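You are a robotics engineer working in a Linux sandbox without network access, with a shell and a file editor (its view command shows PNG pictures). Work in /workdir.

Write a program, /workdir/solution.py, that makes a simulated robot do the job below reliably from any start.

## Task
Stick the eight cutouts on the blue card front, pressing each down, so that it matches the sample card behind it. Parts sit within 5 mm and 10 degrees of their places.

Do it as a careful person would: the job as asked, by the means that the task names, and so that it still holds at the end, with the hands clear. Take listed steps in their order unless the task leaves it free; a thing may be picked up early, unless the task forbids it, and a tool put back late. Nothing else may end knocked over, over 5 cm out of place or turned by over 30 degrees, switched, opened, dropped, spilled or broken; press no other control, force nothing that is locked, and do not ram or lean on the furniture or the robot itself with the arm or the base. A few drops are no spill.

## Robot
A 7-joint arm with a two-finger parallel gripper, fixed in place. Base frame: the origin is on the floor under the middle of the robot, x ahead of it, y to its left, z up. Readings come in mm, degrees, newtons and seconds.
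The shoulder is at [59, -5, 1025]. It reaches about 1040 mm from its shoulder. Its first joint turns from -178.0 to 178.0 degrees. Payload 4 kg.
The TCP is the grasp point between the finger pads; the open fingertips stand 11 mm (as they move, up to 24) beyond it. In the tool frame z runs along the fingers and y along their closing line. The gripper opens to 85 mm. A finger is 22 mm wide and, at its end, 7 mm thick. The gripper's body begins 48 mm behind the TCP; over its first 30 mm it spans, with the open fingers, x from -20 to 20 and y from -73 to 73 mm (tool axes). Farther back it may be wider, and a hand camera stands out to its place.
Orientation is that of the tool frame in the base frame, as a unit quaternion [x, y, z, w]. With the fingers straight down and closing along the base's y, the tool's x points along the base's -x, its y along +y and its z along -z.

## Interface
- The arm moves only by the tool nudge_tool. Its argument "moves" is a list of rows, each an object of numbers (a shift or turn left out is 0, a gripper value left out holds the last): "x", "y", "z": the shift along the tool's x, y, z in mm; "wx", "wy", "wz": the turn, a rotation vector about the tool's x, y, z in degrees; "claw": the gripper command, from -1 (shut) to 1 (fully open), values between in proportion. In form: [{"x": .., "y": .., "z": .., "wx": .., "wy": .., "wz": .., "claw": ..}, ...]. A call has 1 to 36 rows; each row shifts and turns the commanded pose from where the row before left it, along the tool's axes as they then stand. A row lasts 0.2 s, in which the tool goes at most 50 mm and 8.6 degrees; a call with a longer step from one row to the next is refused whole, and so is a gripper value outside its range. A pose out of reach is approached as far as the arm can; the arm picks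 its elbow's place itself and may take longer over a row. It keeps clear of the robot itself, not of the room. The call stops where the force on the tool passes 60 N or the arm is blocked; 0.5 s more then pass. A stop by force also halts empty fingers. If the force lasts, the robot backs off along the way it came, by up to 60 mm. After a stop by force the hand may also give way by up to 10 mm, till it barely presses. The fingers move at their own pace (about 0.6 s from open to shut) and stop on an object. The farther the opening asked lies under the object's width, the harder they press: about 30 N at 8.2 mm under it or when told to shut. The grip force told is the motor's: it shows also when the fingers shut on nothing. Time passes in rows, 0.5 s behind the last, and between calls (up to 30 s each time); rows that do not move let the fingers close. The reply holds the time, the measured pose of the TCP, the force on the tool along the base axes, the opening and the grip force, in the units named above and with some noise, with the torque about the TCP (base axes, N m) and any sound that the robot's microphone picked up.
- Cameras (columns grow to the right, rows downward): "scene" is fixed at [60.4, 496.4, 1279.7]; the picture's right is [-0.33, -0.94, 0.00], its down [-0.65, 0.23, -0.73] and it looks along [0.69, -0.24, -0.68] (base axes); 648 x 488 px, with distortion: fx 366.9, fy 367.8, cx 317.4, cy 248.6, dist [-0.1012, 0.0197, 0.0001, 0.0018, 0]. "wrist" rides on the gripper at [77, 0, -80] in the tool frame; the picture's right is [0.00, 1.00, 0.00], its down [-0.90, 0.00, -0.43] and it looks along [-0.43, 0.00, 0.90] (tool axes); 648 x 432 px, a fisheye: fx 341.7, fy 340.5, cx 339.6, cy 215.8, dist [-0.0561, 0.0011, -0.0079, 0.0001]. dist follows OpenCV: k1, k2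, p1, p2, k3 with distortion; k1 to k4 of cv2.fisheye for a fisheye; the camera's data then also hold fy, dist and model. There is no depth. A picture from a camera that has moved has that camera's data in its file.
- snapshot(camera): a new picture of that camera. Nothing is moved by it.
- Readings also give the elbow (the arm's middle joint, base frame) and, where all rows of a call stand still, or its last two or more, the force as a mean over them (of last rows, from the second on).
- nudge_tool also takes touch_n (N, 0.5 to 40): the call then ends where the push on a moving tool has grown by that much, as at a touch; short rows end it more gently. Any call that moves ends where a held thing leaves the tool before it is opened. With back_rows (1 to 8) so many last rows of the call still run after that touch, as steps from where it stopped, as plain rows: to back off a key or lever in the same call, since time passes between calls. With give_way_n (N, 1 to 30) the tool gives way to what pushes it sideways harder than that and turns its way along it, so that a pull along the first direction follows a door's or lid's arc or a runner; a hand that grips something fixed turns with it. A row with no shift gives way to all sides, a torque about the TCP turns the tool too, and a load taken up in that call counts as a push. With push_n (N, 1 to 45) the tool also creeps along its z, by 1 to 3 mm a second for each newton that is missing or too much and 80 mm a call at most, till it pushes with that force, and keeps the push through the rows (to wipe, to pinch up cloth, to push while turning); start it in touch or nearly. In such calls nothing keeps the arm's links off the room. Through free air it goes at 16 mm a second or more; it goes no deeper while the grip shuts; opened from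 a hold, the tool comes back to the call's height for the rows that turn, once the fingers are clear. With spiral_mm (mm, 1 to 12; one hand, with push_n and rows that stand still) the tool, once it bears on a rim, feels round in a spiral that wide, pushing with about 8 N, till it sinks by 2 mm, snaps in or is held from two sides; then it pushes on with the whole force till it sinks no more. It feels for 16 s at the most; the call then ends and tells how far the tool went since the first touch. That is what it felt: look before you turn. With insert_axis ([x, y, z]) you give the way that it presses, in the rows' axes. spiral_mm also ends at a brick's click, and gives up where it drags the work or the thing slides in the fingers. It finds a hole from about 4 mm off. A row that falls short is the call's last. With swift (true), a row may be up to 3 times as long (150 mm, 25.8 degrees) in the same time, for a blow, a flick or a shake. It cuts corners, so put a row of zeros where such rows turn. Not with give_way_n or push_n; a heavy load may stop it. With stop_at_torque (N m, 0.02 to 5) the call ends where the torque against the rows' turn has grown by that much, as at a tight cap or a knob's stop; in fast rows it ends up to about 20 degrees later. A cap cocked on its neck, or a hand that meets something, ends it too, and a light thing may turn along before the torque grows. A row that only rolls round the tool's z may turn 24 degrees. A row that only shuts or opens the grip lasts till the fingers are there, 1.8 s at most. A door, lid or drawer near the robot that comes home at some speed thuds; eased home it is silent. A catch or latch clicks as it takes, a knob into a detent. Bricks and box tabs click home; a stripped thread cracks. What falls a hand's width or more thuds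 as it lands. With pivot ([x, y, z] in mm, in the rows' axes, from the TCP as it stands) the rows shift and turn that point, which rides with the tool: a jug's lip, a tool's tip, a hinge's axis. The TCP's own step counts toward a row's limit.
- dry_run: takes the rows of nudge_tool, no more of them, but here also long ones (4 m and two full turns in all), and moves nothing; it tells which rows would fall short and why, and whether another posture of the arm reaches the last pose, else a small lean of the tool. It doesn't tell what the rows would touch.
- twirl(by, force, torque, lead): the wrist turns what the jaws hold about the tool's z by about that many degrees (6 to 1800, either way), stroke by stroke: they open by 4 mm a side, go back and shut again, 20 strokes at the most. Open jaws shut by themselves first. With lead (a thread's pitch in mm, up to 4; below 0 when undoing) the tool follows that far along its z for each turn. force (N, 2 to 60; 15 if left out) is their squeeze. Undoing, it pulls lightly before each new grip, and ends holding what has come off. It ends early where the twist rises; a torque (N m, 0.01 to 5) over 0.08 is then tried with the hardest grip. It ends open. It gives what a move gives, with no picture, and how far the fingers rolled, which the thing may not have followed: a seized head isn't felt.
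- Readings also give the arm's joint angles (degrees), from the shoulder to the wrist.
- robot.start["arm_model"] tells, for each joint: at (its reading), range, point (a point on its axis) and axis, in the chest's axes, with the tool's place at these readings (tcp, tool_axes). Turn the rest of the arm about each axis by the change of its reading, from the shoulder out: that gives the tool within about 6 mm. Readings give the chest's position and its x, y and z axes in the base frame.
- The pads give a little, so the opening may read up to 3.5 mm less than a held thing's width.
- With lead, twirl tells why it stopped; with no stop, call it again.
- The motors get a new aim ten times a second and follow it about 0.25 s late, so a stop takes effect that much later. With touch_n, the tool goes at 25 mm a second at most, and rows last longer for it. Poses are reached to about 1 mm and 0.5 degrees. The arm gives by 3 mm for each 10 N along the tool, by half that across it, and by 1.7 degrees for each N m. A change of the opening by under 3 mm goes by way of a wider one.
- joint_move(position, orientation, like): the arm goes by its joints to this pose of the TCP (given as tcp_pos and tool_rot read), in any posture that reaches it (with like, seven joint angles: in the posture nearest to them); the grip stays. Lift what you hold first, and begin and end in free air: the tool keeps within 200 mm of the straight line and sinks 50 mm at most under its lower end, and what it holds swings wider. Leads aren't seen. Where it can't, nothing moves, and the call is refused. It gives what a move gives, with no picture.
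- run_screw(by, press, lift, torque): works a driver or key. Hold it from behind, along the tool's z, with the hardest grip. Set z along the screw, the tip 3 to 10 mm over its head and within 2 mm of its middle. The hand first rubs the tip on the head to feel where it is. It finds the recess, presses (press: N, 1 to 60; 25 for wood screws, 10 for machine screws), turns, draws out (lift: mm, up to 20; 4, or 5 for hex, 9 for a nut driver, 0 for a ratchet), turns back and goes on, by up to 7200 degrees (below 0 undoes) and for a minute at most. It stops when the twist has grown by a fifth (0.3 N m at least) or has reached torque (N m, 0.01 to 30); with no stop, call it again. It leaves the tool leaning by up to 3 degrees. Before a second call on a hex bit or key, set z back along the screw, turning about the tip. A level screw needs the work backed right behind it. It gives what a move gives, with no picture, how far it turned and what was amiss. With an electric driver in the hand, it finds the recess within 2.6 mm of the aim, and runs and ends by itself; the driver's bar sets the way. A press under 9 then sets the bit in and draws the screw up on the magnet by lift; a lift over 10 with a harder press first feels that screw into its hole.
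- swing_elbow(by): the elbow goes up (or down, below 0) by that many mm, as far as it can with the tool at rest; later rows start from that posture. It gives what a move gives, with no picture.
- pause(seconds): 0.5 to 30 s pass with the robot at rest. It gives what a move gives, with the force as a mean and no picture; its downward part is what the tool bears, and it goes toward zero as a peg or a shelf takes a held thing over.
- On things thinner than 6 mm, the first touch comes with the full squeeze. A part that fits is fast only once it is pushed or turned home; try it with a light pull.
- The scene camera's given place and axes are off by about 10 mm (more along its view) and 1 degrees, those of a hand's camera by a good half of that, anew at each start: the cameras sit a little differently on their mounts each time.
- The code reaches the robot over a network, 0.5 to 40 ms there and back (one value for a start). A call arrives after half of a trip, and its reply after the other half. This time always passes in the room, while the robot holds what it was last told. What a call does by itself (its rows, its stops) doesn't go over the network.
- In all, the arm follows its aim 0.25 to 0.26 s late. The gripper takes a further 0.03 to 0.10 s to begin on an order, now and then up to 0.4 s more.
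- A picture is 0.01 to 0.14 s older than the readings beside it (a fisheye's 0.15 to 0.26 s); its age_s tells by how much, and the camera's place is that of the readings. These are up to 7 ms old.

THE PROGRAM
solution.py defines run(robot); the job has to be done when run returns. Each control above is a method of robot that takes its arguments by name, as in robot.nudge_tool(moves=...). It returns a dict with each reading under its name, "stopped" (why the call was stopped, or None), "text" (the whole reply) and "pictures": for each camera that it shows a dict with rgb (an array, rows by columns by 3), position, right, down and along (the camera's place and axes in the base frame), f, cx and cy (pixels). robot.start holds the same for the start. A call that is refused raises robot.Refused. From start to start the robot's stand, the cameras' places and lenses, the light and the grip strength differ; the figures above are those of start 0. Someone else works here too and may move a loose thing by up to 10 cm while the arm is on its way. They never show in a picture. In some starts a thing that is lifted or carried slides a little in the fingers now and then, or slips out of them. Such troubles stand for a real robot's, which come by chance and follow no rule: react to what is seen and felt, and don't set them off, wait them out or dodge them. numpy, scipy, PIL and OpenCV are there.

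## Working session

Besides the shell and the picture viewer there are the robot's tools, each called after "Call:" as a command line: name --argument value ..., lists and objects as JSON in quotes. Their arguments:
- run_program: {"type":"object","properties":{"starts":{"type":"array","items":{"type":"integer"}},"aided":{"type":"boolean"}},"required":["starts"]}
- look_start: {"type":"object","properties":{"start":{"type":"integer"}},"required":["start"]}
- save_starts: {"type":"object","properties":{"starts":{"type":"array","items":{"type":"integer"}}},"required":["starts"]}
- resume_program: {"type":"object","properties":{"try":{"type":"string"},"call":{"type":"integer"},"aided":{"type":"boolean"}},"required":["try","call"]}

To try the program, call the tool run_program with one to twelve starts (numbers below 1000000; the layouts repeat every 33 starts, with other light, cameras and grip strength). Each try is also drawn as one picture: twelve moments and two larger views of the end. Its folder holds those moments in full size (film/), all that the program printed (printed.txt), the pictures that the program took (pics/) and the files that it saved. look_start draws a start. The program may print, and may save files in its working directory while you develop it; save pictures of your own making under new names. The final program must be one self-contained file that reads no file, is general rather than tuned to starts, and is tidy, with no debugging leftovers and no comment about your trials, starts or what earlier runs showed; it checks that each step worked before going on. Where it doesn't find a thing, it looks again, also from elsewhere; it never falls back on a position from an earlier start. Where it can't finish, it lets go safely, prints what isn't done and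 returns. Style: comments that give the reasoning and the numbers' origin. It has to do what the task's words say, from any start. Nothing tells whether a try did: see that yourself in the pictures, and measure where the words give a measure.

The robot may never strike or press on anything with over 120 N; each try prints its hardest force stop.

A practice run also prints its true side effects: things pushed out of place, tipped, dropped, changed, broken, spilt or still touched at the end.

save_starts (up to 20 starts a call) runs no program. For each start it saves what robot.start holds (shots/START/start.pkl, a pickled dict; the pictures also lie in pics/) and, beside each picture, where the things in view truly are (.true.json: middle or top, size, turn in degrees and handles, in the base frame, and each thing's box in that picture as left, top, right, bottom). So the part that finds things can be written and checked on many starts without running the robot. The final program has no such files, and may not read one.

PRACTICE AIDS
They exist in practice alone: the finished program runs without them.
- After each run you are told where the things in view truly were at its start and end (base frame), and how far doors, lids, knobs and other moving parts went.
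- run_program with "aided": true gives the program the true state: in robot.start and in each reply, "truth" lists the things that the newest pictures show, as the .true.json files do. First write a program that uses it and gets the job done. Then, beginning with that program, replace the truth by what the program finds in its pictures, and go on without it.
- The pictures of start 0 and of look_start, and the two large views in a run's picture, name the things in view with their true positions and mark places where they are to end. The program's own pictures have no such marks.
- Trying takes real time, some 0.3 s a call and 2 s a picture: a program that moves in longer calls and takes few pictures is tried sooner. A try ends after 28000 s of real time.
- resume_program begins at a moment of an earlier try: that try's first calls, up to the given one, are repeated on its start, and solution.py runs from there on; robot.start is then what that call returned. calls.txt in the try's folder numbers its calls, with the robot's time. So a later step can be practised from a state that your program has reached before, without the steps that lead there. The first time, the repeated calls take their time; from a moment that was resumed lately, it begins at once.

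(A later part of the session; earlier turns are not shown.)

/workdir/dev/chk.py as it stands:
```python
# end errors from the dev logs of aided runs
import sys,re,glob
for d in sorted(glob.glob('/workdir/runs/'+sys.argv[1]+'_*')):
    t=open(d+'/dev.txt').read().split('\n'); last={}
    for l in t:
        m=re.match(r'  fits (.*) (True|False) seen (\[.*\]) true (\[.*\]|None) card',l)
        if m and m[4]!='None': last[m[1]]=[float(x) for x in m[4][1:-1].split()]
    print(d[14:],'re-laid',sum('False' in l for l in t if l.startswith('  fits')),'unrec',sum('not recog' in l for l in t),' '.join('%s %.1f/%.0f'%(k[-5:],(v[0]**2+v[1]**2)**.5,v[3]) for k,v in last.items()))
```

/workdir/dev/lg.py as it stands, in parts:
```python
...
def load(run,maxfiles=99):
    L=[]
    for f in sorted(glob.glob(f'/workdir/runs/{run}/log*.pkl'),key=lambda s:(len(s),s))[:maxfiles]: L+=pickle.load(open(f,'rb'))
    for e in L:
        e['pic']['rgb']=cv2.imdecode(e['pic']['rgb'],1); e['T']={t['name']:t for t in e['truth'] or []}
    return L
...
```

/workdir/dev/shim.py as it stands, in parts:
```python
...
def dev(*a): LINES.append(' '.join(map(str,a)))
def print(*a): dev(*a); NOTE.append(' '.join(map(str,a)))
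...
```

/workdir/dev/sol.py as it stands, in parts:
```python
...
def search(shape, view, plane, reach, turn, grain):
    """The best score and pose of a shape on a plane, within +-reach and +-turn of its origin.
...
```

Call:
run_program --starts '[91,92,93,94,95,96]' --aided true

```text
start 91: the program ran to its end; ended at 920 s after 518 calls; force stops 0; side effects: none; picture: runs/050_start91/film.png
truly, at the start (base frame, mm): sand bank cutout middle [361.0, 339.0, 759.0], turned -45.0 degrees; wave cutout middle [665.0, 35.0, 759.0], turned -45.0 degrees; turtle body cutout middle [703.0, 110.0, 759.0], turned -45.0 degrees; seaweed cutout middle [767.0, 46.0, 759.0], turned -45.0 degrees; fish cutout middle [445.0, 361.0, 759.0], turned -45.0 degrees; turtle shell cutout middle [382.0, 424.0, 759.0], turned -45.0 degrees; greeting cutout middle [463.0, 442.0, 759.0], turned -45.0 degrees; seashell cutout middle [774.0, 145.0, 759.0], turned -45.0 degrees; blue card front middle [544.0, 219.0, 750.0], turned -45.0 degrees; card project board middle [580.0, 255.0, 748.0], turned -45.0 degrees; sample card middle [654.0, 328.0, 807.0], turned -45.0 degrees
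truly, at the end (base frame, mm): sand bank cutout middle [515.0, 189.0, 754.0], turned -45.0 degrees; wave cutout middle [577.0, 252.0, 754.0], turned -46.0 degrees; turtle body cutout middle [546.0, 224.0, 754.0], turned -33.0 degrees; seaweed cutout middle [498.0, 269.0, 754.0], turned -45.0 degrees; fish cutout middle [592.0, 179.0, 754.0], turned -45.0 degrees; turtle shell cutout middle [539.0, 229.0, 760.0], turned -33.0 degrees; greeting cutout middle [490.0, 211.0, 760.0], turned -45.0 degrees; seashell cutout middle [550.0, 150.0, 760.0], turned -45.0 degrees; blue card front middle [546.0, 219.0, 750.0], turned -45.0 degrees; card project board middle [580.0, 255.0, 748.0], turned -45.0 degrees; sample card middle [654.0, 329.0, 807.0], turned -45.0 degrees
All eight cutouts are pressed down in their places.
cpu 87 pictures 94 fmax 14

start 92: the program ran to its end; ended at 968 s after 541 calls; force stops 0; side effects: none; picture: runs/050_start92/film.png
truly, at the start (base frame, mm): sand bank cutout middle [396.0, 445.0, 759.0], turned -45.0 degrees; wave cutout middle [700.0, 141.0, 759.0], turned -45.0 degrees; turtle body cutout middle [739.0, 216.0, 759.0], turned -45.0 degrees; seaweed cutout middle [802.0, 152.0, 759.0], turned -45.0 degrees; fish cutout middle [480.0, 467.0, 759.0], turned -45.0 degrees; turtle shell cutout middle [417.0, 530.0, 759.0], turned -45.0 degrees; greeting cutout middle [499.0, 548.0, 759.0], turned -45.0 degrees; seashell cutout middle [809.0, 251.0, 759.0], turned -45.0 degrees; blue card front middle [580.0, 325.0, 750.0], turned -45.0 degrees; card project board middle [615.0, 361.0, 748.0], turned -45.0 degrees
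truly, at the end (base frame, mm): sand bank cutout middle [551.0, 294.0, 754.0], turned -45.0 degrees; wave cutout middle [614.0, 359.0, 754.0], turned -45.0 degrees; turtle body cutout middle [580.0, 330.0, 754.0], turned -33.0 degrees; seaweed cutout middle [534.0, 374.0, 754.0], turned -45.0 degrees; fish cutout middle [626.0, 288.0, 754.0], turned -45.0 degrees; turtle shell cutout middle [579.0, 332.0, 760.0], turned -33.0 degrees; greeting cutout middle [525.0, 316.0, 760.0], turned -45.0 degrees; seashell cutout middle [586.0, 258.0, 760.0], turned -45.0 degrees; blue card front middle [581.0, 326.0, 750.0], turned -45.0 degrees; card project board middle [616.0, 361.0, 748.0], turned -45.0 degrees; sample card middle [690.0, 435.0, 807.0], turned -45.0 degrees
All eight cutouts are pressed down in their places.
cpu 92 pictures 100 fmax 14

start 93: the program ran to its end; ended at 898 s after 511 calls; force stops 0; side effects: none; picture: runs/050_start93/film.png
truly, at the start (base frame, mm): sand bank cutout middle [396.0, 375.0, 759.0], turned -45.0 degrees; wave cutout middle [700.0, 71.0, 759.0], turned -45.0 degrees; turtle body cutout middle [739.0, 145.0, 759.0], turned -45.0 degrees; fish cutout middle [480.0, 396.0, 759.0], turned -45.0 degrees; turtle shell cutout middle [417.0, 460.0, 759.0], turned -45.0 degrees; greeting cutout middle [499.0, 477.0, 759.0], turned -45.0 degrees; blue card front middle [580.0, 255.0, 750.0], turned -45.0 degrees; card project board middle [615.0, 290.0, 748.0], turned -45.0 degrees
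truly, at the end (base frame, mm): sand bank cutout middle [549.0, 223.0, 754.0], turned -46.0 degrees; wave cutout middle [612.0, 287.0, 754.0], turned -46.0 degrees; turtle body cutout middle [578.0, 260.0, 754.0], turned -32.0 degrees; seaweed cutout middle [534.0, 303.0, 754.0], turned -45.0 degrees; fish cutout middle [626.0, 215.0, 754.0], turned -45.0 degrees; turtle shell cutout middle [575.0, 263.0, 760.0], turned -34.0 degrees; greeting cutout middle [524.0, 246.0, 760.0], turned -45.0 degrees; seashell cutout middle [586.0, 186.0, 760.0], turned -45.0 degrees; blue card front middle [581.0, 255.0, 750.0], turned -45.0 degrees; card project board middle [616.0, 290.0, 748.0], turned -45.0 degrees; sample card middle [690.0, 364.0, 807.0], turned -45.0 degrees
All eight cutouts are pressed down in their places.
cpu 75 pictures 91 fmax 14

start 94: the program ran to its end; ended at 905 s after 509 calls; force stops 0; side effects: none; picture: runs/050_start94/film.png
truly, at the start (base frame, mm): sand bank cutout middle [361.0, 410.0, 759.0], turned -45.0 degrees; wave cutout middle [665.0, 106.0, 759.0], turned -45.0 degrees; turtle body cutout middle [703.0, 181.0, 759.0], turned -45.0 degrees; seaweed cutout middle [767.0, 116.0, 759.0], turned -45.0 degrees; fish cutout middle [445.0, 432.0, 759.0], turned -45.0 degrees; turtle shell cutout middle [382.0, 495.0, 759.0], turned -45.0 degrees; greeting cutout middle [463.0, 513.0, 759.0], turned -45.0 degrees; seashell cutout middle [774.0, 215.0, 759.0], turned -45.0 degrees; blue card front middle [544.0, 290.0, 750.0], turned -45.0 degrees; card project board middle [580.0, 325.0, 748.0], turned -45.0 degrees; sample card middle [654.0, 399.0, 807.0], turned -45.0 degrees
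truly, at the end (base frame, mm): sand bank cutout middle [515.0, 259.0, 754.0], turned -45.0 degrees; wave cutout middle [578.0, 323.0, 754.0], turned -45.0 degrees; turtle body cutout middle [544.0, 295.0, 754.0], turned -33.0 degrees; seaweed cutout middle [499.0, 339.0, 754.0], turned -44.0 degrees; fish cutout middle [590.0, 251.0, 754.0], turned -45.0 degrees; turtle shell cutout middle [540.0, 296.0, 760.0], turned -33.0 degrees; greeting cutout middle [488.0, 282.0, 760.0], turned -44.0 degrees; seashell cutout middle [550.0, 221.0, 760.0], turned -44.0 degrees; blue card front middle [546.0, 290.0, 750.0], turned -45.0 degrees; card project board middle [580.0, 326.0, 748.0], turned -45.0 degrees; sample card middle [654.0, 399.0, 807.0], turned -45.0 degrees
All eight cutouts are pressed down in their places.
cpu 71 pictures 90 fmax 14

start 95: the program ran to its end; ended at 886 s after 512 calls; force stops 0; side effects: none; picture: runs/050_start95/film.png
truly, at the start (base frame, mm): sand bank cutout middle [361.0, 339.0, 759.0], turned -45.0 degrees; wave cutout middle [665.0, 35.0, 759.0], turned -45.0 degrees; turtle body cutout middle [703.0, 110.0, 759.0], turned -45.0 degrees; seaweed cutout middle [767.0, 46.0, 759.0], turned -45.0 degrees; fish cutout middle [445.0, 361.0, 759.0], turned -45.0 degrees; turtle shell cutout middle [382.0, 424.0, 759.0], turned -45.0 degrees; greeting cutout middle [463.0, 442.0, 759.0], turned -45.0 degrees; seashell cutout middle [774.0, 145.0, 759.0], turned -45.0 degrees
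truly, at the end (base frame, mm): sand bank cutout middle [515.0, 188.0, 754.0], turned -45.0 degrees; wave cutout middle [576.0, 251.0, 754.0], turned -46.0 degrees; turtle body cutout middle [545.0, 225.0, 754.0], turned -33.0 degrees; seaweed cutout middle [498.0, 267.0, 754.0], turned -45.0 degrees; fish cutout middle [591.0, 179.0, 754.0], turned -45.0 degrees; turtle shell cutout middle [540.0, 226.0, 760.0], turned -33.0 degrees; greeting cutout middle [487.0, 212.0, 760.0], turned -45.0 degrees; seashell cutout middle [550.0, 151.0, 760.0], turned -45.0 degrees; blue card front middle [546.0, 219.0, 750.0], turned -45.0 degrees; card project board middle [580.0, 255.0, 748.0], turned -45.0 degrees; sample card middle [654.0, 329.0, 807.0], turned -45.0 degrees
All eight cutouts are pressed down in their places.
cpu 74 pictures 91 fmax 14

start 96: the program ran to its end; ended at 1955 s after 825 calls; force stops 0; side effects: none; picture: runs/050_start96/film.png
truly, at the start (base frame, mm): sand bank cutout middle [396.0, 375.0, 759.0], turned -45.0 degrees; wave cutout middle [700.0, 71.0, 759.0], turned -45.0 degrees; turtle body cutout middle [739.0, 145.0, 759.0], turned -45.0 degrees; seaweed cutout middle [802.0, 81.0, 759.0], turned -45.0 degrees; fish cutout middle [480.0, 396.0, 759.0], turned -45.0 degrees; turtle shell cutout middle [417.0, 460.0, 759.0], turned -45.0 degrees; greeting cutout middle [499.0, 477.0, 759.0], turned -45.0 degrees; seashell cutout middle [809.0, 180.0, 759.0], turned -45.0 degrees
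truly, at the end (base frame, mm): sand bank cutout middle [551.0, 223.0, 754.0], turned -46.0 degrees; wave cutout middle [698.0, 95.0, 761.0], turned -44.0 degrees; turtle body cutout middle [580.0, 259.0, 754.0], turned -33.0 degrees; seaweed cutout middle [533.0, 304.0, 754.0], turned -45.0 degrees; fish cutout middle [626.0, 216.0, 754.0], turned -45.0 degrees; turtle shell cutout middle [578.0, 260.0, 760.0], turned -36.0 degrees; greeting cutout middle [525.0, 246.0, 760.0], turned -45.0 degrees; seashell cutout middle [585.0, 186.0, 760.0], turned -44.0 degrees; blue card front middle [581.0, 255.0, 750.0], turned -45.0 degrees; card project board middle [615.0, 290.0, 748.0], turned -45.0 degrees; sample card middle [689.0, 364.0, 807.0], turned -45.0 degrees
Trying the wave again: the fingers did not close on it.; Going on with the others: the wave was not found. x8; Stopped: not in place: wave. Not done: wave.
cpu 732 pictures 289 fmax 14
```

```bash
cd /workdir; python dev/chk.py 050; python dev/scan.py 050 | cut -c1-200 | head -60
```

```text
050_start91 re-laid 1 unrec 14 aweed 1.3/0  bank 1.0/0 wave 1.1/-1  body 1.1/-0 fish 1.9/0 shell 3.2/-0 eting 1.4/-180 shell 0.4/-0
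050_start92 re-laid 1 unrec 16 aweed 1.5/0  bank 1.4/-0 wave 1.0/-0  body 0.4/-0 fish 1.4/-0 shell 3.0/-1 eting 1.7/-0 shell 1.2/3
050_start93 re-laid 1 unrec 12 aweed 1.0/0  bank 1.7/-1 wave 2.0/-1  body 2.5/1 fish 1.3/-0 shell 1.6/-2 eting 1.2/0 shell 0.7/0
050_start94 re-laid 1 unrec 12 aweed 1.5/1  bank 0.7/0 wave 0.1/-0  body 0.9/-0 fish 0.4/-0 shell 1.7/-0 eting 0.6/-179 shell 0.4/1
050_start95 re-laid 1 unrec 12 aweed 0.7/-0  bank 0.2/-0 wave 2.6/-2  body 0.7/-0 fish 1.6/-0 shell 1.6/-1 eting 2.2/-0 shell 0.9/0
050_start96 re-laid 2 unrec 30 aweed 0.5/0  bank 1.8/-1  body 0.9/-0 fish 0.5/0 shell 3.1/-4 eting 1.5/0 shell 0.4/2
('050_start96', 'Trying the wave again: the fingers did not close on it.') 1
seaweed set-down z [-0.3  0.   0.2] seen-true max [0.9 0.5] 95% [0.9 0.4]
sand bank set-down z [-0.4 -0.2  0. ] seen-true max [1.4 0.6] 95% [1.3 0.5]
wave set-down z [-0.4  3.4  4.3] seen-true max [0.8 0.4] 95% [0.8 0.4]
turtle body set-down z [0.2 1.2 7.1] seen-true max [1.6 0.7] 95% [1.  0.6]
fish set-down z [0.  0.4 4.4] seen-true max [1.2 0.7] 95% [1.1 0.6]
turtle shell set-down z [0.3 1.6 4.2] seen-true max [1.4 1.1] 95% [1.1 1.1]
greeting set-down z [0.  0.2 1.9] seen-true max [1.5 2.5] 95% [1.4 2.4]
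seashell set-down z [-0.3  0.1  0.4] seen-true max [1.3 2.1] 95% [0.8 1.9]
('050_start91', 'measure', 'turtle shell', [0.5, -1.0, -2.3, 0.4], 'tilt 4 true 9 at')
('050_start92', 'relay', 'wave', [34.9, -2.0, 1.1, -1.4], '  touch 8 True [-0.1  0.2  3.4')
('050_start92', 'measure', 'turtle body', [0.4, -0.3, -2.2, -0.8], 'tilt 5 true 7 at')
('050_start93', 'measure', 'turtle shell', [0.4, -0.5, -2.3, 0.9], 'tilt 5 true 9 at')
('050_start96', 'unrec', 'wave', '15', '38', [-0.7, -3.9, -3.6, -1.0], '90')
('050_start96', 'unrec', 'wave', '15', '38', [-0.7, -3.9, -3.6, -1.0], '90')
('050_start96', 'unrec', 'wave', '15', '83', [-1.2, -4.0, -3.6, -0.8], '90')
('050_start96', 'unrec', 'wave', '15', '83', [-1.2, -4.0, -3.6, -0.8], '90')
('050_start96', 'unrec', 'wave', '15', '108', [-1.4, -4.0, -3.6, -0.8], '90')
('050_start96', 'unrec', 'wave', '15', '108', [-1.4, -4.0, -3.6, -0.8], '90')
('050_start96', 'unrec', 'wave', '15', '133', [-1.3, -3.5, -3.6, -0.7], '90')
('050_start96', 'unrec', 'wave', '15', '133', [-1.3, -3.5, -3.6, -0.7], '90')
('050_start96', 'unrec', 'wave', '15', '158', [-1.3, -4.6, -3.6, -0.9], '90')
('050_start96', 'unrec', 'wave', '15', '158', [-1.3, -4.6, -3.6, -0.9], '90')
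('050_start96', 'unrec', 'wave', '15', '214', [0.4, -5.4, -3.6, -0.8], '90')
('050_start96', 'unrec', 'wave', '15', '214', [0.4, -5.4, -3.6, -0.8], '90')
('050_start96', 'unrec', 'wave', '15', '239', [0.6, -5.0, -3.6, -0.7], '90')
('050_start96', 'unrec', 'wave', '15', '239', [0.6, -5.0, -3.6, -0.7], '90')
('050_start96', 'unrec', 'wave', '15', '264', [1.6, -4.9, -3.6, -0.6], '90')
('050_start96', 'unrec', 'wave', '15', '264', [1.6, -4.9, -3.6, -0.6], '90')
```

```bash
cd /workdir; grep -n "" runs/050_start96/dev.txt | sed -n 40,75p | cut -c1-170; python - <<'E'
import pickle,cv2,numpy as np
L=[]
for i in range(2): L+=pickle.load(open(f'runs/050_start96/log{i}.pkl','rb'))
ims=[]
for i in range(32,40):
    t=[t for t in L[i]['truth'] if t['name']=='wave cutout']
    print(i,L[i]['tag'],L[i]['call'],[(x['centre'],x['yaw'],x['tilt']) for x in t])
for i in (35,36,37,38):
    ims.append(cv2.imdecode(L[i]['pic']['rgb'],1)[...,::-1])
cv2.imwrite('dev/v.png',np.vstack([np.hstack(ims[:2]),np.hstack(ims[2:])]))
E
```

```text
40:  push 11.1 [-4.4, -2.4, 11.1] 780.6
41:  touch 8 True [-0.4 -0.7  0.1] F [-0.3, 0.0, -0.2]
42:  push 10.5 [-2.3, -2.6, 10.5] 780.6
43:  touch 8 True [-0.   0.2  0.2] F [-0.5, 0.7, 0.5]
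44:  push 11.9 [-4.8, -1.5, 11.9] 780.7
45:  fits sand bank True seen [ 1.6 -0.   0.  -0.5] true [ 1.2  0.2  0.1 -0.9] card [580.1 254.6] -45.1
46:274s call 152 log 34 measure wave err [-0.2 -0.1 -0.1 -0.1] tilt 0 true 0 at [214.5 -44.6  11.    0.1]
47:  grip [0. 0. 0.] [-45.1   0.    0. ] gap 6 width 22.3
48:  touch 0 False [ 0.2 -0.  -0. ] F [0.2, 0.3, 0.8]
49:  held 22.8
50:Trying the wave again: it slipped out of the fingers.
51:300s call 166 log 37 measure wave err [-0.7  1.7 -0.6  0. ] tilt 32 true 31 at [196.4 -33.7   9.5   0.2]
52:  grip [-50.   0.   0.] [-45.   0.   0.] gap 6 width 23.5
53:  touch 0 False [ 0.3 -0.2 -0.4] F [-0.1, -0.4, 0.1]
54:Trying the wave again: the fingers did not close on it.
55:  not recognised wave 15 log 38 guess off [-0.7 -3.9 -3.6 -1. ] tilt 90
56:  not recognised wave 15 log 38 guess off [-0.7 -3.9 -3.6 -1. ] tilt 90
57:Going on with the others: the wave was not found.
58:464s call 226 log 63 measure turtle body err [-0.4  0.  -0.1 -0. ] tilt 0 true 0 at [189.8  35.4  11.    0. ]
59:  grip [  0.   0. -90.] [-135.    0.    0.] gap 6 width 71.9
60:  touch 0 False [-0.1  0.5  0.2] F [0.1, 0.4, 0.4]
61:  held 71.2
62:Trying the turtle body again: it slipped out of the fingers.
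63:  not recognised turtle body 15 log 64 guess off [-101.4  -16.8   -5.1    8.7] tilt 0
64:  not recognised turtle body 15 log 64 guess off [-101.4  -16.8   -5.1    8.7] tilt 0
65:500s call 245 log 68 measure turtle body err [ 0.2  0.6 -0.1  0.2] tilt 1 true 0 at [188.9  34.5  11.    0.2]
66:  grip [  0.   0. -90.] [-134.8    0.     0. ] gap 6 width 71.9
67:  touch 0 False [-0.1  0.3 -0.5] F [0.1, 0.4, -0.3]
68:  held 71.6
69:  hand: seen [-0.3  0.2 -0.  -0. ] true [-0.9 -0.6  0.4 -0.1] 0 cardz [749.0, 751.0]
70:  touch 8 True [ 0.4 -0.2  0.8] F [0.5, -0.5, 1.8]
71:  fits turtle body True seen [ 0.3 -0.8  0.   0.2] true [ 0.5 -1.   0.1 -0.1] card [579.8 255.1] -45.1
72:  touch 8 True [-0.6  0.5  0.2] F [-0.6, -0.3, 0.5]
73:  push 12.8 [-3.9, -2.3, 12.8] 780.8
74:  fits turtle body True seen [ 0.2 -0.8  0.   0.2] true [-0.1 -1.3  0.1 -0. ] card [580.4 255.1] -45.2
75:551s call 277 log 73 measure fish err [-0.4  0.  -0.1 -0.3] tilt 1 true 0 at [-170.5   28.8   11.    -0.1]
32 as_main/_run_code/assemble/complete/find sand bank 148 [([700.0, 71.0, 759.0], -45.0, 0)]
33 as_main/_run_code/assemble/complete/find wave 150 [([700.0, 71.0, 759.0], -45.0, 0)]
34 _run_code/assemble/complete/move/measure wave 152 [([700.0, 71.0, 759.0], -45.0, 0)]
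35 as_main/_run_code/assemble/complete/find wave 162 [([694.0, 90.0, 758.0], -45.0, 31)]
36 as_main/_run_code/assemble/complete/find wave 164 [([694.0, 90.0, 758.0], -45.0, 31)]
37 _run_code/assemble/complete/move/measure wave 166 [([694.0, 90.0, 758.0], -45.0, 31)]
38 as_main/_run_code/assemble/complete/find wave 176 [([698.0, 94.0, 761.0], -44.0, 90)]
39 assemble/complete/find/leads/track_board wave 178 [([698.0, 94.0, 761.0], -44.0, 90)]
```

View /workdir/dev/v.png

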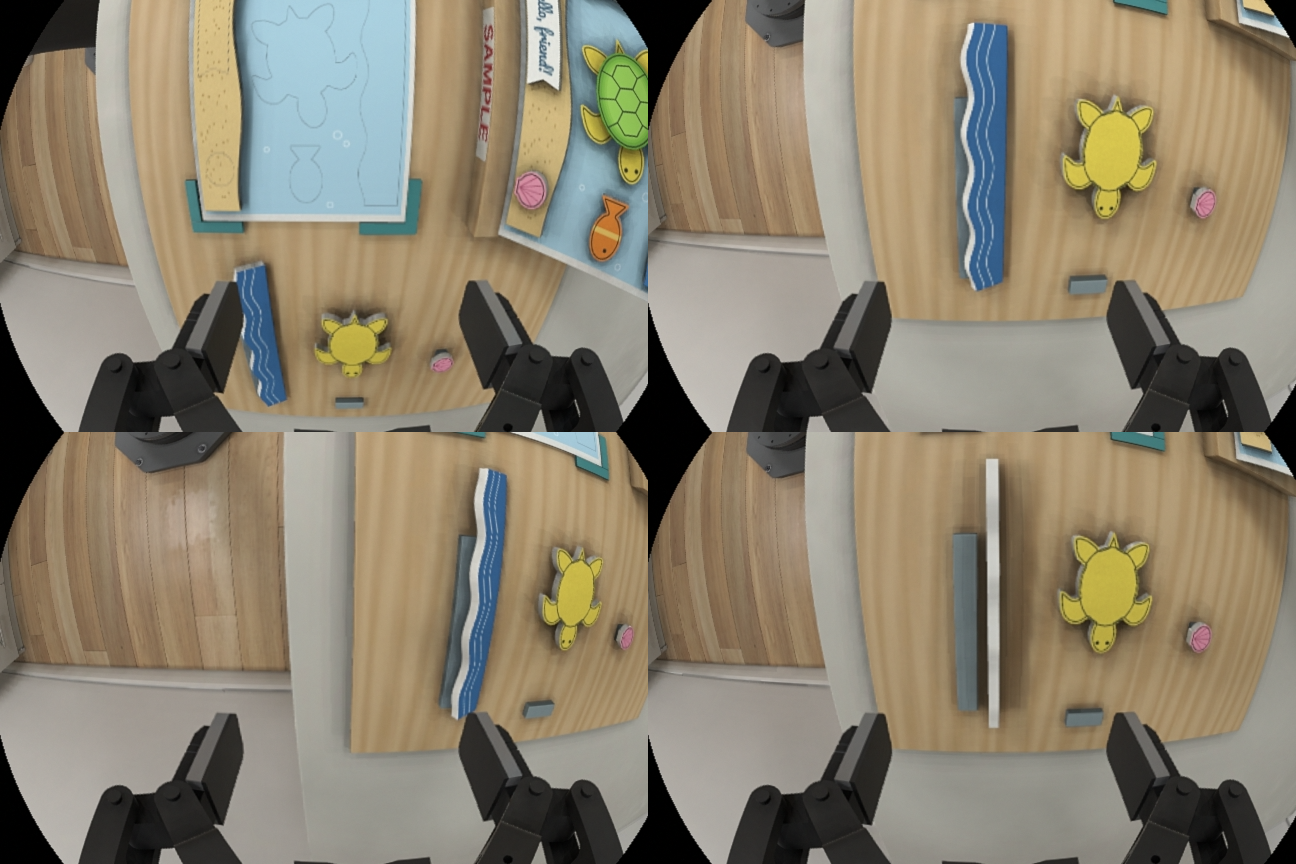

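```bash
cd /workdir; python - <<'E'
import glob,re
n=0
for f in sorted(glob.glob('runs/0[3-5]*/dev.txt')):
    L=open(f).read().split('\n')
    for i,l in enumerate(L):
        if 'slipped' in l: n+=1
        m=re.search(r'measure (.*) err .* tilt (\d+) true (\d+)',l)
        if m and int(m[3])>=21:
            nx=[x for x in L[i+1:i+5] if x.startswith(('  held','Trying'))][:1]
            hs=[x for x in L[i+1:i+6] if 'hand: seen' in x][:1]
            print(f[5:17],m[1],m[2],m[3],L[i+1][:70],nx,hs[0].split(']')[2][:4] if hs else '')
print(n)
E
```

```text
040_start64/ greeting 24 24   grip [  0.  -8. -90.] [-136.4    0.     0. ] gap 6 width 61.8 ['  held 62.0']  29 
040_start65/ sand bank 22 23   grip [66.  0.  0.] [-46.4   0.    0. ] gap 6 width 24.3 ['  held 24.1']  25 
040_start65/ seashell 34 30   grip [  0.   8. -90.] [-131.7    0.     0. ] gap 6 width 20.4 ['Trying the seashell again: a finger met something beside it.'] 
040_start65/ seashell 32 30   grip [  0.   8. -90.] [-130.7    0.     0. ] gap 6 width 20.5 ['Trying the seashell again: a finger met something beside it.'] 
040_start65/ seashell 34 29   grip [  0.   8. -90.] [-131.6    0.     0. ] gap 6 width 20.3 ['Trying the seashell again: a finger met something beside it.'] 
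040_start65/ seashell 31 28   grip [  0.   8. -90.] [-130.    0.    0.] gap 6 width 20.5 ['Trying the seashell again: a finger met something beside it.'] 
040_start65/ seashell 33 28   grip [  0.   0. -90.] [-131.7    0.     0. ] gap 2.5 width 20.3 ['Trying the seashell again: a finger met something beside it.'] 
040_start65/ seashell 31 28   grip [  0.   8. -90.] [-131.4    0.     0. ] gap 6 width 20.4 ['  held 19.9']  27 
040_start66/ wave 25 22   grip [-50.   0.   0.] [-44.4   0.    0. ] gap 6 width 24.3 ['  held 24.0']  23 
043_start69/ wave 22 21   grip [-50.   0.   0.] [-44.5   0.    0. ] gap 6 width 24.4 ['  held 24.5']  20 
044_start70/ seashell 44 41   grip [  -2.1   -7.7 -105. ] [-154.6   15.     0. ] gap 6 width 20.9 ['  held 20.5']  36 
047_start86/ wave 27 26   grip [-50.   0.   0.] [-44.4   0.    0. ] gap 6 width 24.0 ['  held 23.9']  25 
050_start93/ wave 20 21   grip [-50.   0.   0.] [-45.2   0.    0. ] gap 6 width 24.6 ['  held 24.5']  20 
050_start95/ wave 21 22   grip [-50.   0.   0.] [-44.7   0.    0. ] gap 6 width 24.5 ['  held 23.9']  22 
050_start96/ wave 32 31   grip [-50.   0.   0.] [-45.   0.   0.] gap 6 width 23.5 ['Trying the wave again: the fingers did not close on it.'] 
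310
```

```bash
cd /workdir; cp dev/sol.py solution.py; python -m py_compile solution.py; python -m pyflakes solution.py 2>&1 | head; grep -nE "open\(|truth|pickle|start [0-9]|trial|DEV" solution.py; md5sum solution.py
```

```text
python3.13: No module named pyflakes
414b06f4b6afa4122f390bde08f5e0ae  solution.py
```

Call:
run_program --starts '[1104,2205,3307,4410,5512,6615]'

```text
start 1104: the program ran to its end; ended at 649 s after 363 calls; force stops 0; side effects: none; picture: runs/051_start1104/film.png
truly, at the start (base frame, mm): sand bank cutout middle [396.0, 375.0, 759.0], turned -45.0 degrees; wave cutout middle [700.0, 71.0, 759.0], turned -45.0 degrees; turtle body cutout middle [739.0, 145.0, 759.0], turned -45.0 degrees; seaweed cutout middle [802.0, 81.0, 759.0], turned -45.0 degrees; fish cutout middle [480.0, 396.0, 759.0], turned -45.0 degrees; turtle shell cutout middle [417.0, 460.0, 759.0], turned -45.0 degrees; greeting cutout middle [499.0, 477.0, 759.0], turned -45.0 degrees; seashell cutout middle [809.0, 180.0, 759.0], turned -45.0 degrees; blue card front middle [580.0, 255.0, 750.0], turned -45.0 degrees; card project board middle [615.0, 290.0, 748.0], turned -45.0 degrees
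truly, at the end (base frame, mm): sand bank cutout middle [550.0, 223.0, 754.0], turned -45.0 degrees; wave cutout middle [614.0, 288.0, 754.0], turned -45.0 degrees; turtle body cutout middle [581.0, 259.0, 754.0], turned -33.0 degrees; seaweed cutout middle [534.0, 305.0, 754.0], turned -45.0 degrees; fish cutout middle [626.0, 216.0, 754.0], turned -45.0 degrees; turtle shell cutout middle [577.0, 262.0, 760.0], turned -33.0 degrees; greeting cutout middle [525.0, 246.0, 760.0], turned -45.0 degrees; seashell cutout middle [587.0, 186.0, 760.0], turned -45.0 degrees; blue card front middle [581.0, 255.0, 750.0], turned -45.0 degrees; card project board middle [616.0, 290.0, 748.0], turned -45.0 degrees; sample card middle [690.0, 364.0, 807.0], turned -45.0 degrees
All eight cutouts are pressed down in their places.

start 2205: the program ran to its end; ended at 645 s after 363 calls; force stops 0; side effects: none; picture: runs/051_start2205/film.png
truly, at the start (base frame, mm): sand bank cutout middle [396.0, 375.0, 759.0], turned -45.0 degrees; wave cutout middle [700.0, 71.0, 759.0], turned -45.0 degrees; turtle body cutout middle [739.0, 145.0, 759.0], turned -45.0 degrees; seaweed cutout middle [802.0, 81.0, 759.0], turned -45.0 degrees; fish cutout middle [480.0, 396.0, 759.0], turned -45.0 degrees; turtle shell cutout middle [417.0, 460.0, 759.0], turned -45.0 degrees; greeting cutout middle [499.0, 477.0, 759.0], turned -45.0 degrees; seashell cutout middle [809.0, 180.0, 759.0], turned -45.0 degrees; blue card front middle [580.0, 255.0, 750.0], turned -45.0 degrees
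truly, at the end (base frame, mm): sand bank cutout middle [550.0, 223.0, 754.0], turned -45.0 degrees; wave cutout middle [614.0, 287.0, 754.0], turned -45.0 degrees; turtle body cutout middle [580.0, 259.0, 754.0], turned -33.0 degrees; seaweed cutout middle [534.0, 303.0, 754.0], turned -46.0 degrees; fish cutout middle [626.0, 217.0, 754.0], turned -45.0 degrees; turtle shell cutout middle [577.0, 261.0, 760.0], turned -34.0 degrees; greeting cutout middle [524.0, 247.0, 760.0], turned -45.0 degrees; seashell cutout middle [585.0, 187.0, 760.0], turned -45.0 degrees; blue card front middle [581.0, 255.0, 750.0], turned -45.0 degrees; card project board middle [616.0, 290.0, 748.0], turned -45.0 degrees; sample card middle [690.0, 364.0, 807.0], turned -45.0 degrees
All eight cutouts are pressed down in their places.

start 3307: the program ran to its end; ended at 648 s after 364 calls; force stops 0; side effects: none; picture: runs/051_start3307/film.png
truly, at the start (base frame, mm): sand bank cutout middle [361.0, 410.0, 759.0], turned -45.0 degrees; wave cutout middle [665.0, 106.0, 759.0], turned -45.0 degrees; turtle body cutout middle [703.0, 181.0, 759.0], turned -45.0 degrees; seaweed cutout middle [767.0, 116.0, 759.0], turned -45.0 degrees; fish cutout middle [445.0, 432.0, 759.0], turned -45.0 degrees; turtle shell cutout middle [382.0, 495.0, 759.0], turned -45.0 degrees; greeting cutout middle [463.0, 513.0, 759.0], turned -45.0 degrees; seashell cutout middle [774.0, 215.0, 759.0], turned -45.0 degrees
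truly, at the end (base frame, mm): sand bank cutout middle [515.0, 259.0, 754.0], turned -45.0 degrees; wave cutout middle [578.0, 323.0, 754.0], turned -45.0 degrees; turtle body cutout middle [545.0, 295.0, 754.0], turned -33.0 degrees; seaweed cutout middle [498.0, 338.0, 754.0], turned -45.0 degrees; fish cutout middle [591.0, 251.0, 754.0], turned -45.0 degrees; turtle shell cutout middle [542.0, 297.0, 760.0], turned -33.0 degrees; greeting cutout middle [488.0, 281.0, 760.0], turned -45.0 degrees; seashell cutout middle [550.0, 221.0, 760.0], turned -45.0 degrees; blue card front middle [546.0, 290.0, 750.0], turned -45.0 degrees; card project board middle [580.0, 326.0, 748.0], turned -45.0 degrees; sample card middle [654.0, 399.0, 807.0], turned -45.0 degrees
All eight cutouts are pressed down in their places.

start 4410: the program ran to its end; ended at 665 s after 381 calls; force stops 0; side effects: none; picture: runs/051_start4410/film.png
truly, at the start (base frame, mm): sand bank cutout middle [431.0, 339.0, 759.0], turned -45.0 degrees; wave cutout middle [735.0, 35.0, 759.0], turned -45.0 degrees; turtle body cutout middle [774.0, 110.0, 759.0], turned -45.0 degrees; seaweed cutout middle [838.0, 46.0, 759.0], turned -45.0 degrees; fish cutout middle [516.0, 361.0, 759.0], turned -45.0 degrees; turtle shell cutout middle [453.0, 424.0, 759.0], turned -45.0 degrees; greeting cutout middle [534.0, 442.0, 759.0], turned -45.0 degrees; seashell cutout middle [845.0, 145.0, 759.0], turned -45.0 degrees; blue card front middle [615.0, 219.0, 750.0], turned -45.0 degrees; card project board middle [651.0, 255.0, 748.0], turned -45.0 degrees; sample card middle [724.0, 328.0, 807.0], turned -45.0 degrees
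truly, at the end (base frame, mm): sand bank cutout middle [585.0, 188.0, 754.0], turned -45.0 degrees; wave cutout middle [649.0, 252.0, 754.0], turned -45.0 degrees; turtle body cutout middle [616.0, 225.0, 754.0], turned -33.0 degrees; seaweed cutout middle [569.0, 268.0, 754.0], turned -46.0 degrees; fish cutout middle [661.0, 180.0, 754.0], turned -45.0 degrees; turtle shell cutout middle [612.0, 226.0, 760.0], turned -33.0 degrees; greeting cutout middle [560.0, 211.0, 760.0], turned -45.0 degrees; seashell cutout middle [620.0, 151.0, 760.0], turned -45.0 degrees; blue card front middle [617.0, 219.0, 750.0], turned -45.0 degrees; card project board middle [651.0, 255.0, 748.0], turned -45.0 degrees; sample card middle [725.0, 329.0, 807.0], turned -45.0 degrees
Trying the wave again: it slipped out of the fingers.
All eight cutouts are pressed down in their places.

start 5512: the program ran to its end; ended at 1409 s after 937 calls; force stops 0; side effects: none; picture: runs/051_start5512/film.png
truly, at the start (base frame, mm): sand bank cutout middle [325.0, 445.0, 759.0], turned -45.0 degrees; wave cutout middle [629.0, 141.0, 759.0], turned -45.0 degrees; turtle body cutout middle [668.0, 216.0, 759.0], turned -45.0 degrees; seaweed cutout middle [731.0, 152.0, 759.0], turned -45.0 degrees; fish cutout middle [410.0, 467.0, 759.0], turned -45.0 degrees; turtle shell cutout middle [346.0, 530.0, 759.0], turned -45.0 degrees; greeting cutout middle [428.0, 548.0, 759.0], turned -45.0 degrees; seashell cutout middle [739.0, 251.0, 759.0], turned -45.0 degrees; blue card front middle [509.0, 325.0, 750.0], turned -45.0 degrees; card project board middle [544.0, 361.0, 748.0], turned -45.0 degrees; sample card middle [618.0, 434.0, 807.0], turned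 -45.0 degrees
truly, at the end (base frame, mm): sand bank cutout middle [479.0, 296.0, 754.0], turned -45.0 degrees; wave cutout middle [543.0, 359.0, 754.0], turned -45.0 degrees; turtle body cutout middle [510.0, 331.0, 754.0], turned -33.0 degrees; seaweed cutout middle [736.0, 143.0, 757.0], turned -50.0 degrees; fish cutout middle [554.0, 288.0, 754.0], turned -45.0 degrees; turtle shell cutout middle [506.0, 333.0, 760.0], turned -33.0 degrees; greeting cutout middle [453.0, 318.0, 760.0], turned -45.0 degrees; seashell cutout middle [514.0, 257.0, 760.0], turned -45.0 degrees; blue card front middle [510.0, 326.0, 750.0], turned -45.0 degrees; card project board middle [545.0, 361.0, 748.0], turned -45.0 degrees; sample card middle [619.0, 435.0, 807.0], turned -45.0 degrees
t disagree.
Trying the seaweed again: two views of it disagree.
Trying the seaweed again: two views of it disagree.
Trying the seaweed again: two views of it disagree.
Going on with the others: the seaweed would not stay in its place.
Trying the seaweed again: two views of it disagree.
Trying the seaweed again: two views of it disagree.
Trying the seaweed again: two views of it disagree.
Trying the seaweed again: two views of it disagree.
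Trying the seaweed again: two views of it disagree.
Trying the seaweed again: two views of it disagree.
Trying the seaweed again: two views of it disagree.
Trying the seaweed again: two views of it disagree.
Trying the seaweed again: two views of it disagree.
Trying the seaweed again: two views of it disagree.
Trying the seaweed again: two views of it disagree.
Trying the seaweed again: two views of it disagree.
Trying the seaweed again: two views of it disagree.
Trying the seaweed again: two views of it disagree.
Trying the seaweed again: two views of it disagree.
Trying the seaweed again: two views of it disagree.
Trying the seaweed again: two views of it disagree.
Trying the seaweed again: two views of it disagree.
Trying the seaweed again: two views of it disagree.
Trying the seaweed again: two views of it disagree.
Going on with the others: the seaweed would not stay in its place.
Trying the seaweed again: two views of it disagree.
Trying the seaweed again: two views of it disagree.
Trying the seaweed again: two views of it disagree.
Trying the seaweed again: two views of it disagree.
Trying the seaweed again: two views of it disagree.
Trying the seaweed again: two views of it disagree.
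Trying the seaweed again: two views of it disagree.
Trying the seaweed again: two views of it disagree.
Trying the seaweed again: two views of it disagree.
Trying the seaweed again: two views of it disagree.
Trying the seaweed again: two views of it disagree.
Trying the seaweed again: two views of it disagree.
Trying the seaweed again: two views of it disagree.
Trying the seaweed again: two views of it disagree.
Trying the seaweed again: two views of it disagree.
Trying the seaweed again: two views of it disagree.
Trying the seaweed again: two views of it disagree.
Trying the seaweed again: two views of it disagree.
Trying the seaweed again: two views of it disagree.
Trying the seaweed again: two views of it disagree.
Going on with the others: the seaweed would not stay in its place.
Stopped: not in place: seaweed. Not done: seaweed.

start 6615: the program ran to its end; ended at 655 s after 363 calls; force stops 0; side effects: none; picture: runs/051_start6615/film.png
truly, at the start (base frame, mm): sand bank cutout middle [396.0, 375.0, 759.0], turned -45.0 degrees; wave cutout middle [700.0, 71.0, 759.0], turned -45.0 degrees; turtle body cutout middle [739.0, 145.0, 759.0], turned -45.0 degrees; seaweed cutout middle [802.0, 81.0, 759.0], turned -45.0 degrees; fish cutout middle [480.0, 396.0, 759.0], turned -45.0 degrees; turtle shell cutout middle [417.0, 460.0, 759.0], turned -45.0 degrees; greeting cutout middle [499.0, 477.0, 759.0], turned -45.0 degrees; seashell cutout middle [809.0, 180.0, 759.0], turned -45.0 degrees; blue card front middle [580.0, 255.0, 750.0], turned -45.0 degrees
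truly, at the end (base frame, mm): sand bank cutout middle [550.0, 224.0, 754.0], turned -45.0 degrees; wave cutout middle [613.0, 288.0, 754.0], turned -45.0 degrees; turtle body cutout middle [580.0, 260.0, 754.0], turned -33.0 degrees; seaweed cutout middle [533.0, 304.0, 754.0], turned -45.0 degrees; fish cutout middle [626.0, 215.0, 754.0], turned -44.0 degrees; turtle shell cutout middle [577.0, 262.0, 760.0], turned -33.0 degrees; greeting cutout middle [524.0, 248.0, 760.0], turned -45.0 degrees; seashell cutout middle [586.0, 187.0, 760.0], turned -45.0 degrees; blue card front middle [581.0, 255.0, 750.0], turned -45.0 degrees; card project board middle [616.0, 290.0, 748.0], turned -45.0 degrees; sample card middle [690.0, 364.0, 807.0], turned -45.0 degrees
All eight cutouts are pressed down in their places.
```

```bash
cd /workdir; uniq -c runs/051_start5512/printed.txt | head -30; ls runs/051_start5512/pics | head -70 | tr '\n' ' '; ls runs/051_start5512/pics | wc -l; sed -n 26,62p runs/051_start5512/calls.txt | tr '\n' ';'
```

```text
      1 Trying the seaweed again: it slipped out of the fingers.
     19 Trying the seaweed again: two views of it disagree.
      1 Going on with the others: the seaweed would not stay in its place.
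     20 Trying the seaweed again: two views of it disagree.
      1 Going on with the others: the seaweed would not stay in its place.
     20 Trying the seaweed again: two views of it disagree.
      1 Going on with the others: the seaweed would not stay in its place.
     20 Trying the seaweed again: two views of it disagree.
      1 Going on with the others: the seaweed would not stay in its place.
     20 Trying the seaweed again: two views of it disagree.
      1 Going on with the others: the seaweed would not stay in its place.
     20 Trying the seaweed again: two views of it disagree.
      1 Going on with the others: the seaweed would not stay in its place.
     20 Trying the seaweed again: two views of it disagree.
      1 Going on with the others: the seaweed would not stay in its place.
     20 Trying the seaweed again: two views of it disagree.
      1 Going on with the others: the seaweed would not stay in its place.
      1 Stopped: not in place: seaweed. Not done: seaweed.
000_scene.json 000_scene.png 000_wrist.json 000_wrist.png 001_scene.json 001_scene.png 004_wrist.json 004_wrist.png 014_wrist.json 014_wrist.png 016_wrist.json 016_wrist.png 019_wrist.json 019_wrist.png 021_wrist.json 021_wrist.png 024_wrist.json 024_wrist.png 026_wrist.json 026_wrist.png 028_wrist.json 028_wrist.png 031_wrist.json 031_wrist.png 034_wrist.json 034_wrist.png 036_wrist.json 036_wrist.png 039_wrist.json 039_wrist.png 041_wrist.json 041_wrist.png 053_wrist.json 053_wrist.png 056_wrist.json 056_wrist.png 058_wrist.json 058_wrist.png 061_wrist.json 061_wrist.png 063_wrist.json 063_wrist.png 066_wrist.json 066_wrist.png 068_wrist.json 068_wrist.png 070_wrist.json 070_wrist.png 073_wrist.json 073_wrist.png 075_wrist.json 075_wrist.png 077_wrist.json 077_wrist.png 080_wrist.json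 080_wrist.png 082_wrist.json 082_wrist.png 084_wrist.json 084_wrist.png 087_wrist.json 087_wrist.png 089_wrist.json 089_wrist.png 091_wrist.json 091_wrist.png 094_wrist.json 094_wrist.png 096_wrist.json 096_wrist.png 754
26 50.2 s nudge_tool;27 50.2 s snapshot;28 54.2 s nudge_tool;29 54.2 s snapshot;30 72.0 s nudge_tool;31 72.0 s snapshot;32 73.7 s nudge_tool;33 73.7 s snapshot;34 75.5 s nudge_tool;35 76.6 s nudge_tool;36 79.3 s nudge_tool;37 81.2 s nudge_tool;38 82.8 s nudge_tool;39 84.5 s nudge_tool;40 86.2 s nudge_tool;41 87.5 s nudge_tool;42 89.0 s nudge_tool;43 89.0 s snapshot;44 91.2 s nudge_tool;45 91.2 s snapshot;46 94.2 s nudge_tool;47 94.2 s snapshot;48 96.5 s nudge_tool;49 96.5 s snapshot;50 99.5 s nudge_tool;51 99.5 s snapshot;52 101.9 s nudge_tool;53 101.9 s snapshot;54 104.6 s nudge_tool;55 104.6 s snapshot;56 106.9 s nudge_tool;57 106.9 s snapshot;58 109.7 s nudge_tool;59 109.8 s snapshot;60 112.2 s nudge_tool;61 112.2 s snapshot;62 114.9 s nudge_tool;
```

View /workdir/runs/051_start5512/film.png

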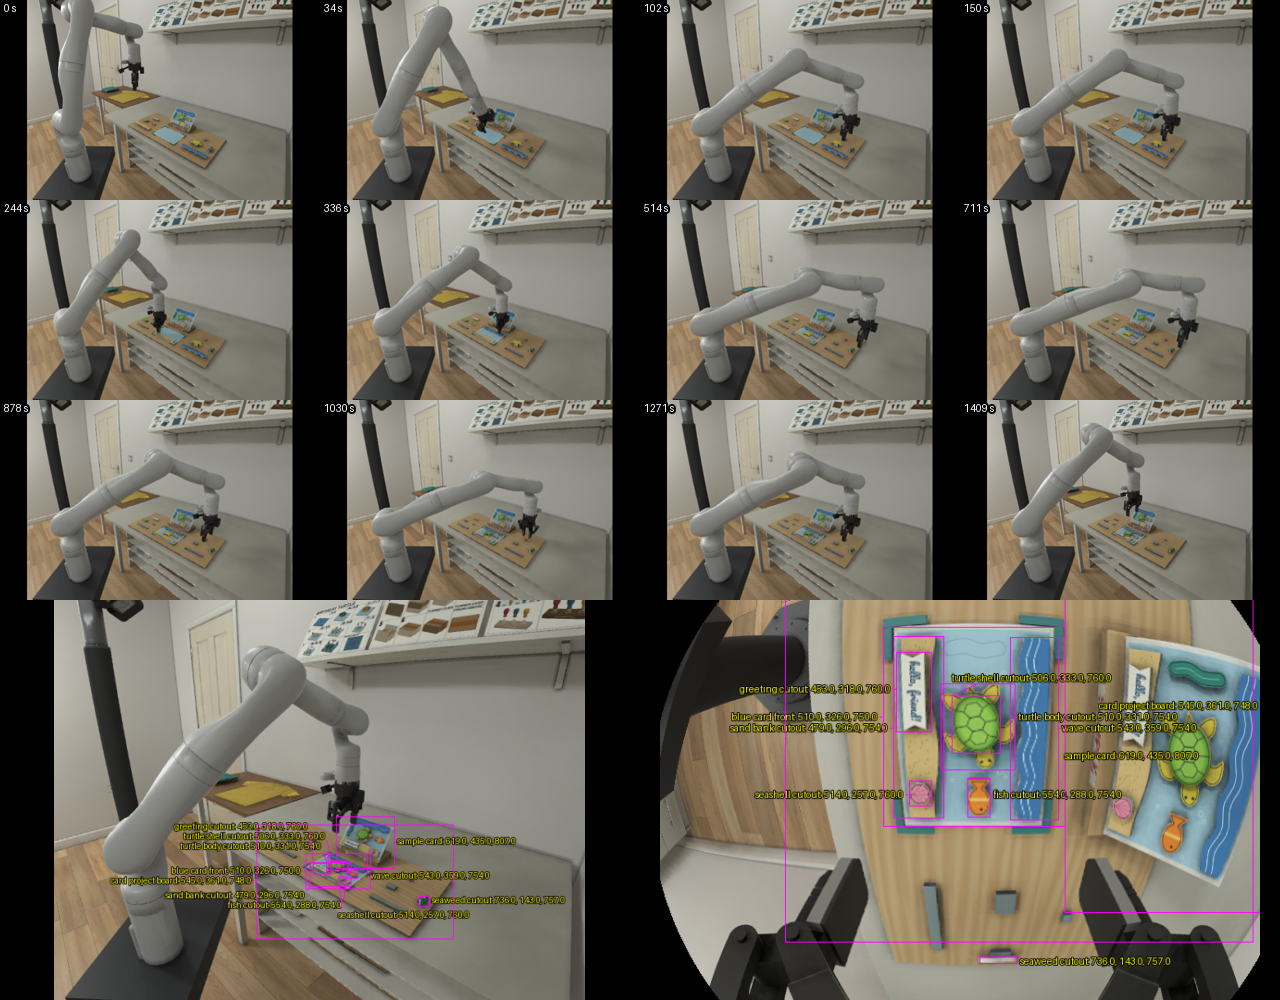

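```bash
cd /workdir; python - <<'E'
import cv2,numpy as np
ims=[cv2.imread(f'runs/051_start5512/pics/{n:03d}_wrist.png') for n in (39,41,53,56,58,63)]
cv2.imwrite('dev/v.png',np.vstack([np.hstack(ims[i:i+2]) for i in (0,2,4)]))
E
cat runs/051_start5512/pics/053_wrist.json | head -50 | tr -d '\n '; ls runs/051_start5512
```

```text
{"position":[702.6,173.4,921.4],"right":[0.7049,0.7085,0.0341],"down":[0.62,-0.6388,0.4557],"along":[0.3446,-0.3001,-0.8894],"f":341.7,"cx":339.6,"cy":215.8,"fy":340.5,"dist":[-0.0561,0.0011,-0.0079,0.0001],"model":"fisheye","age_s":0.163}calls.txt
film
film.png
pics
printed.txt
solution.py
```

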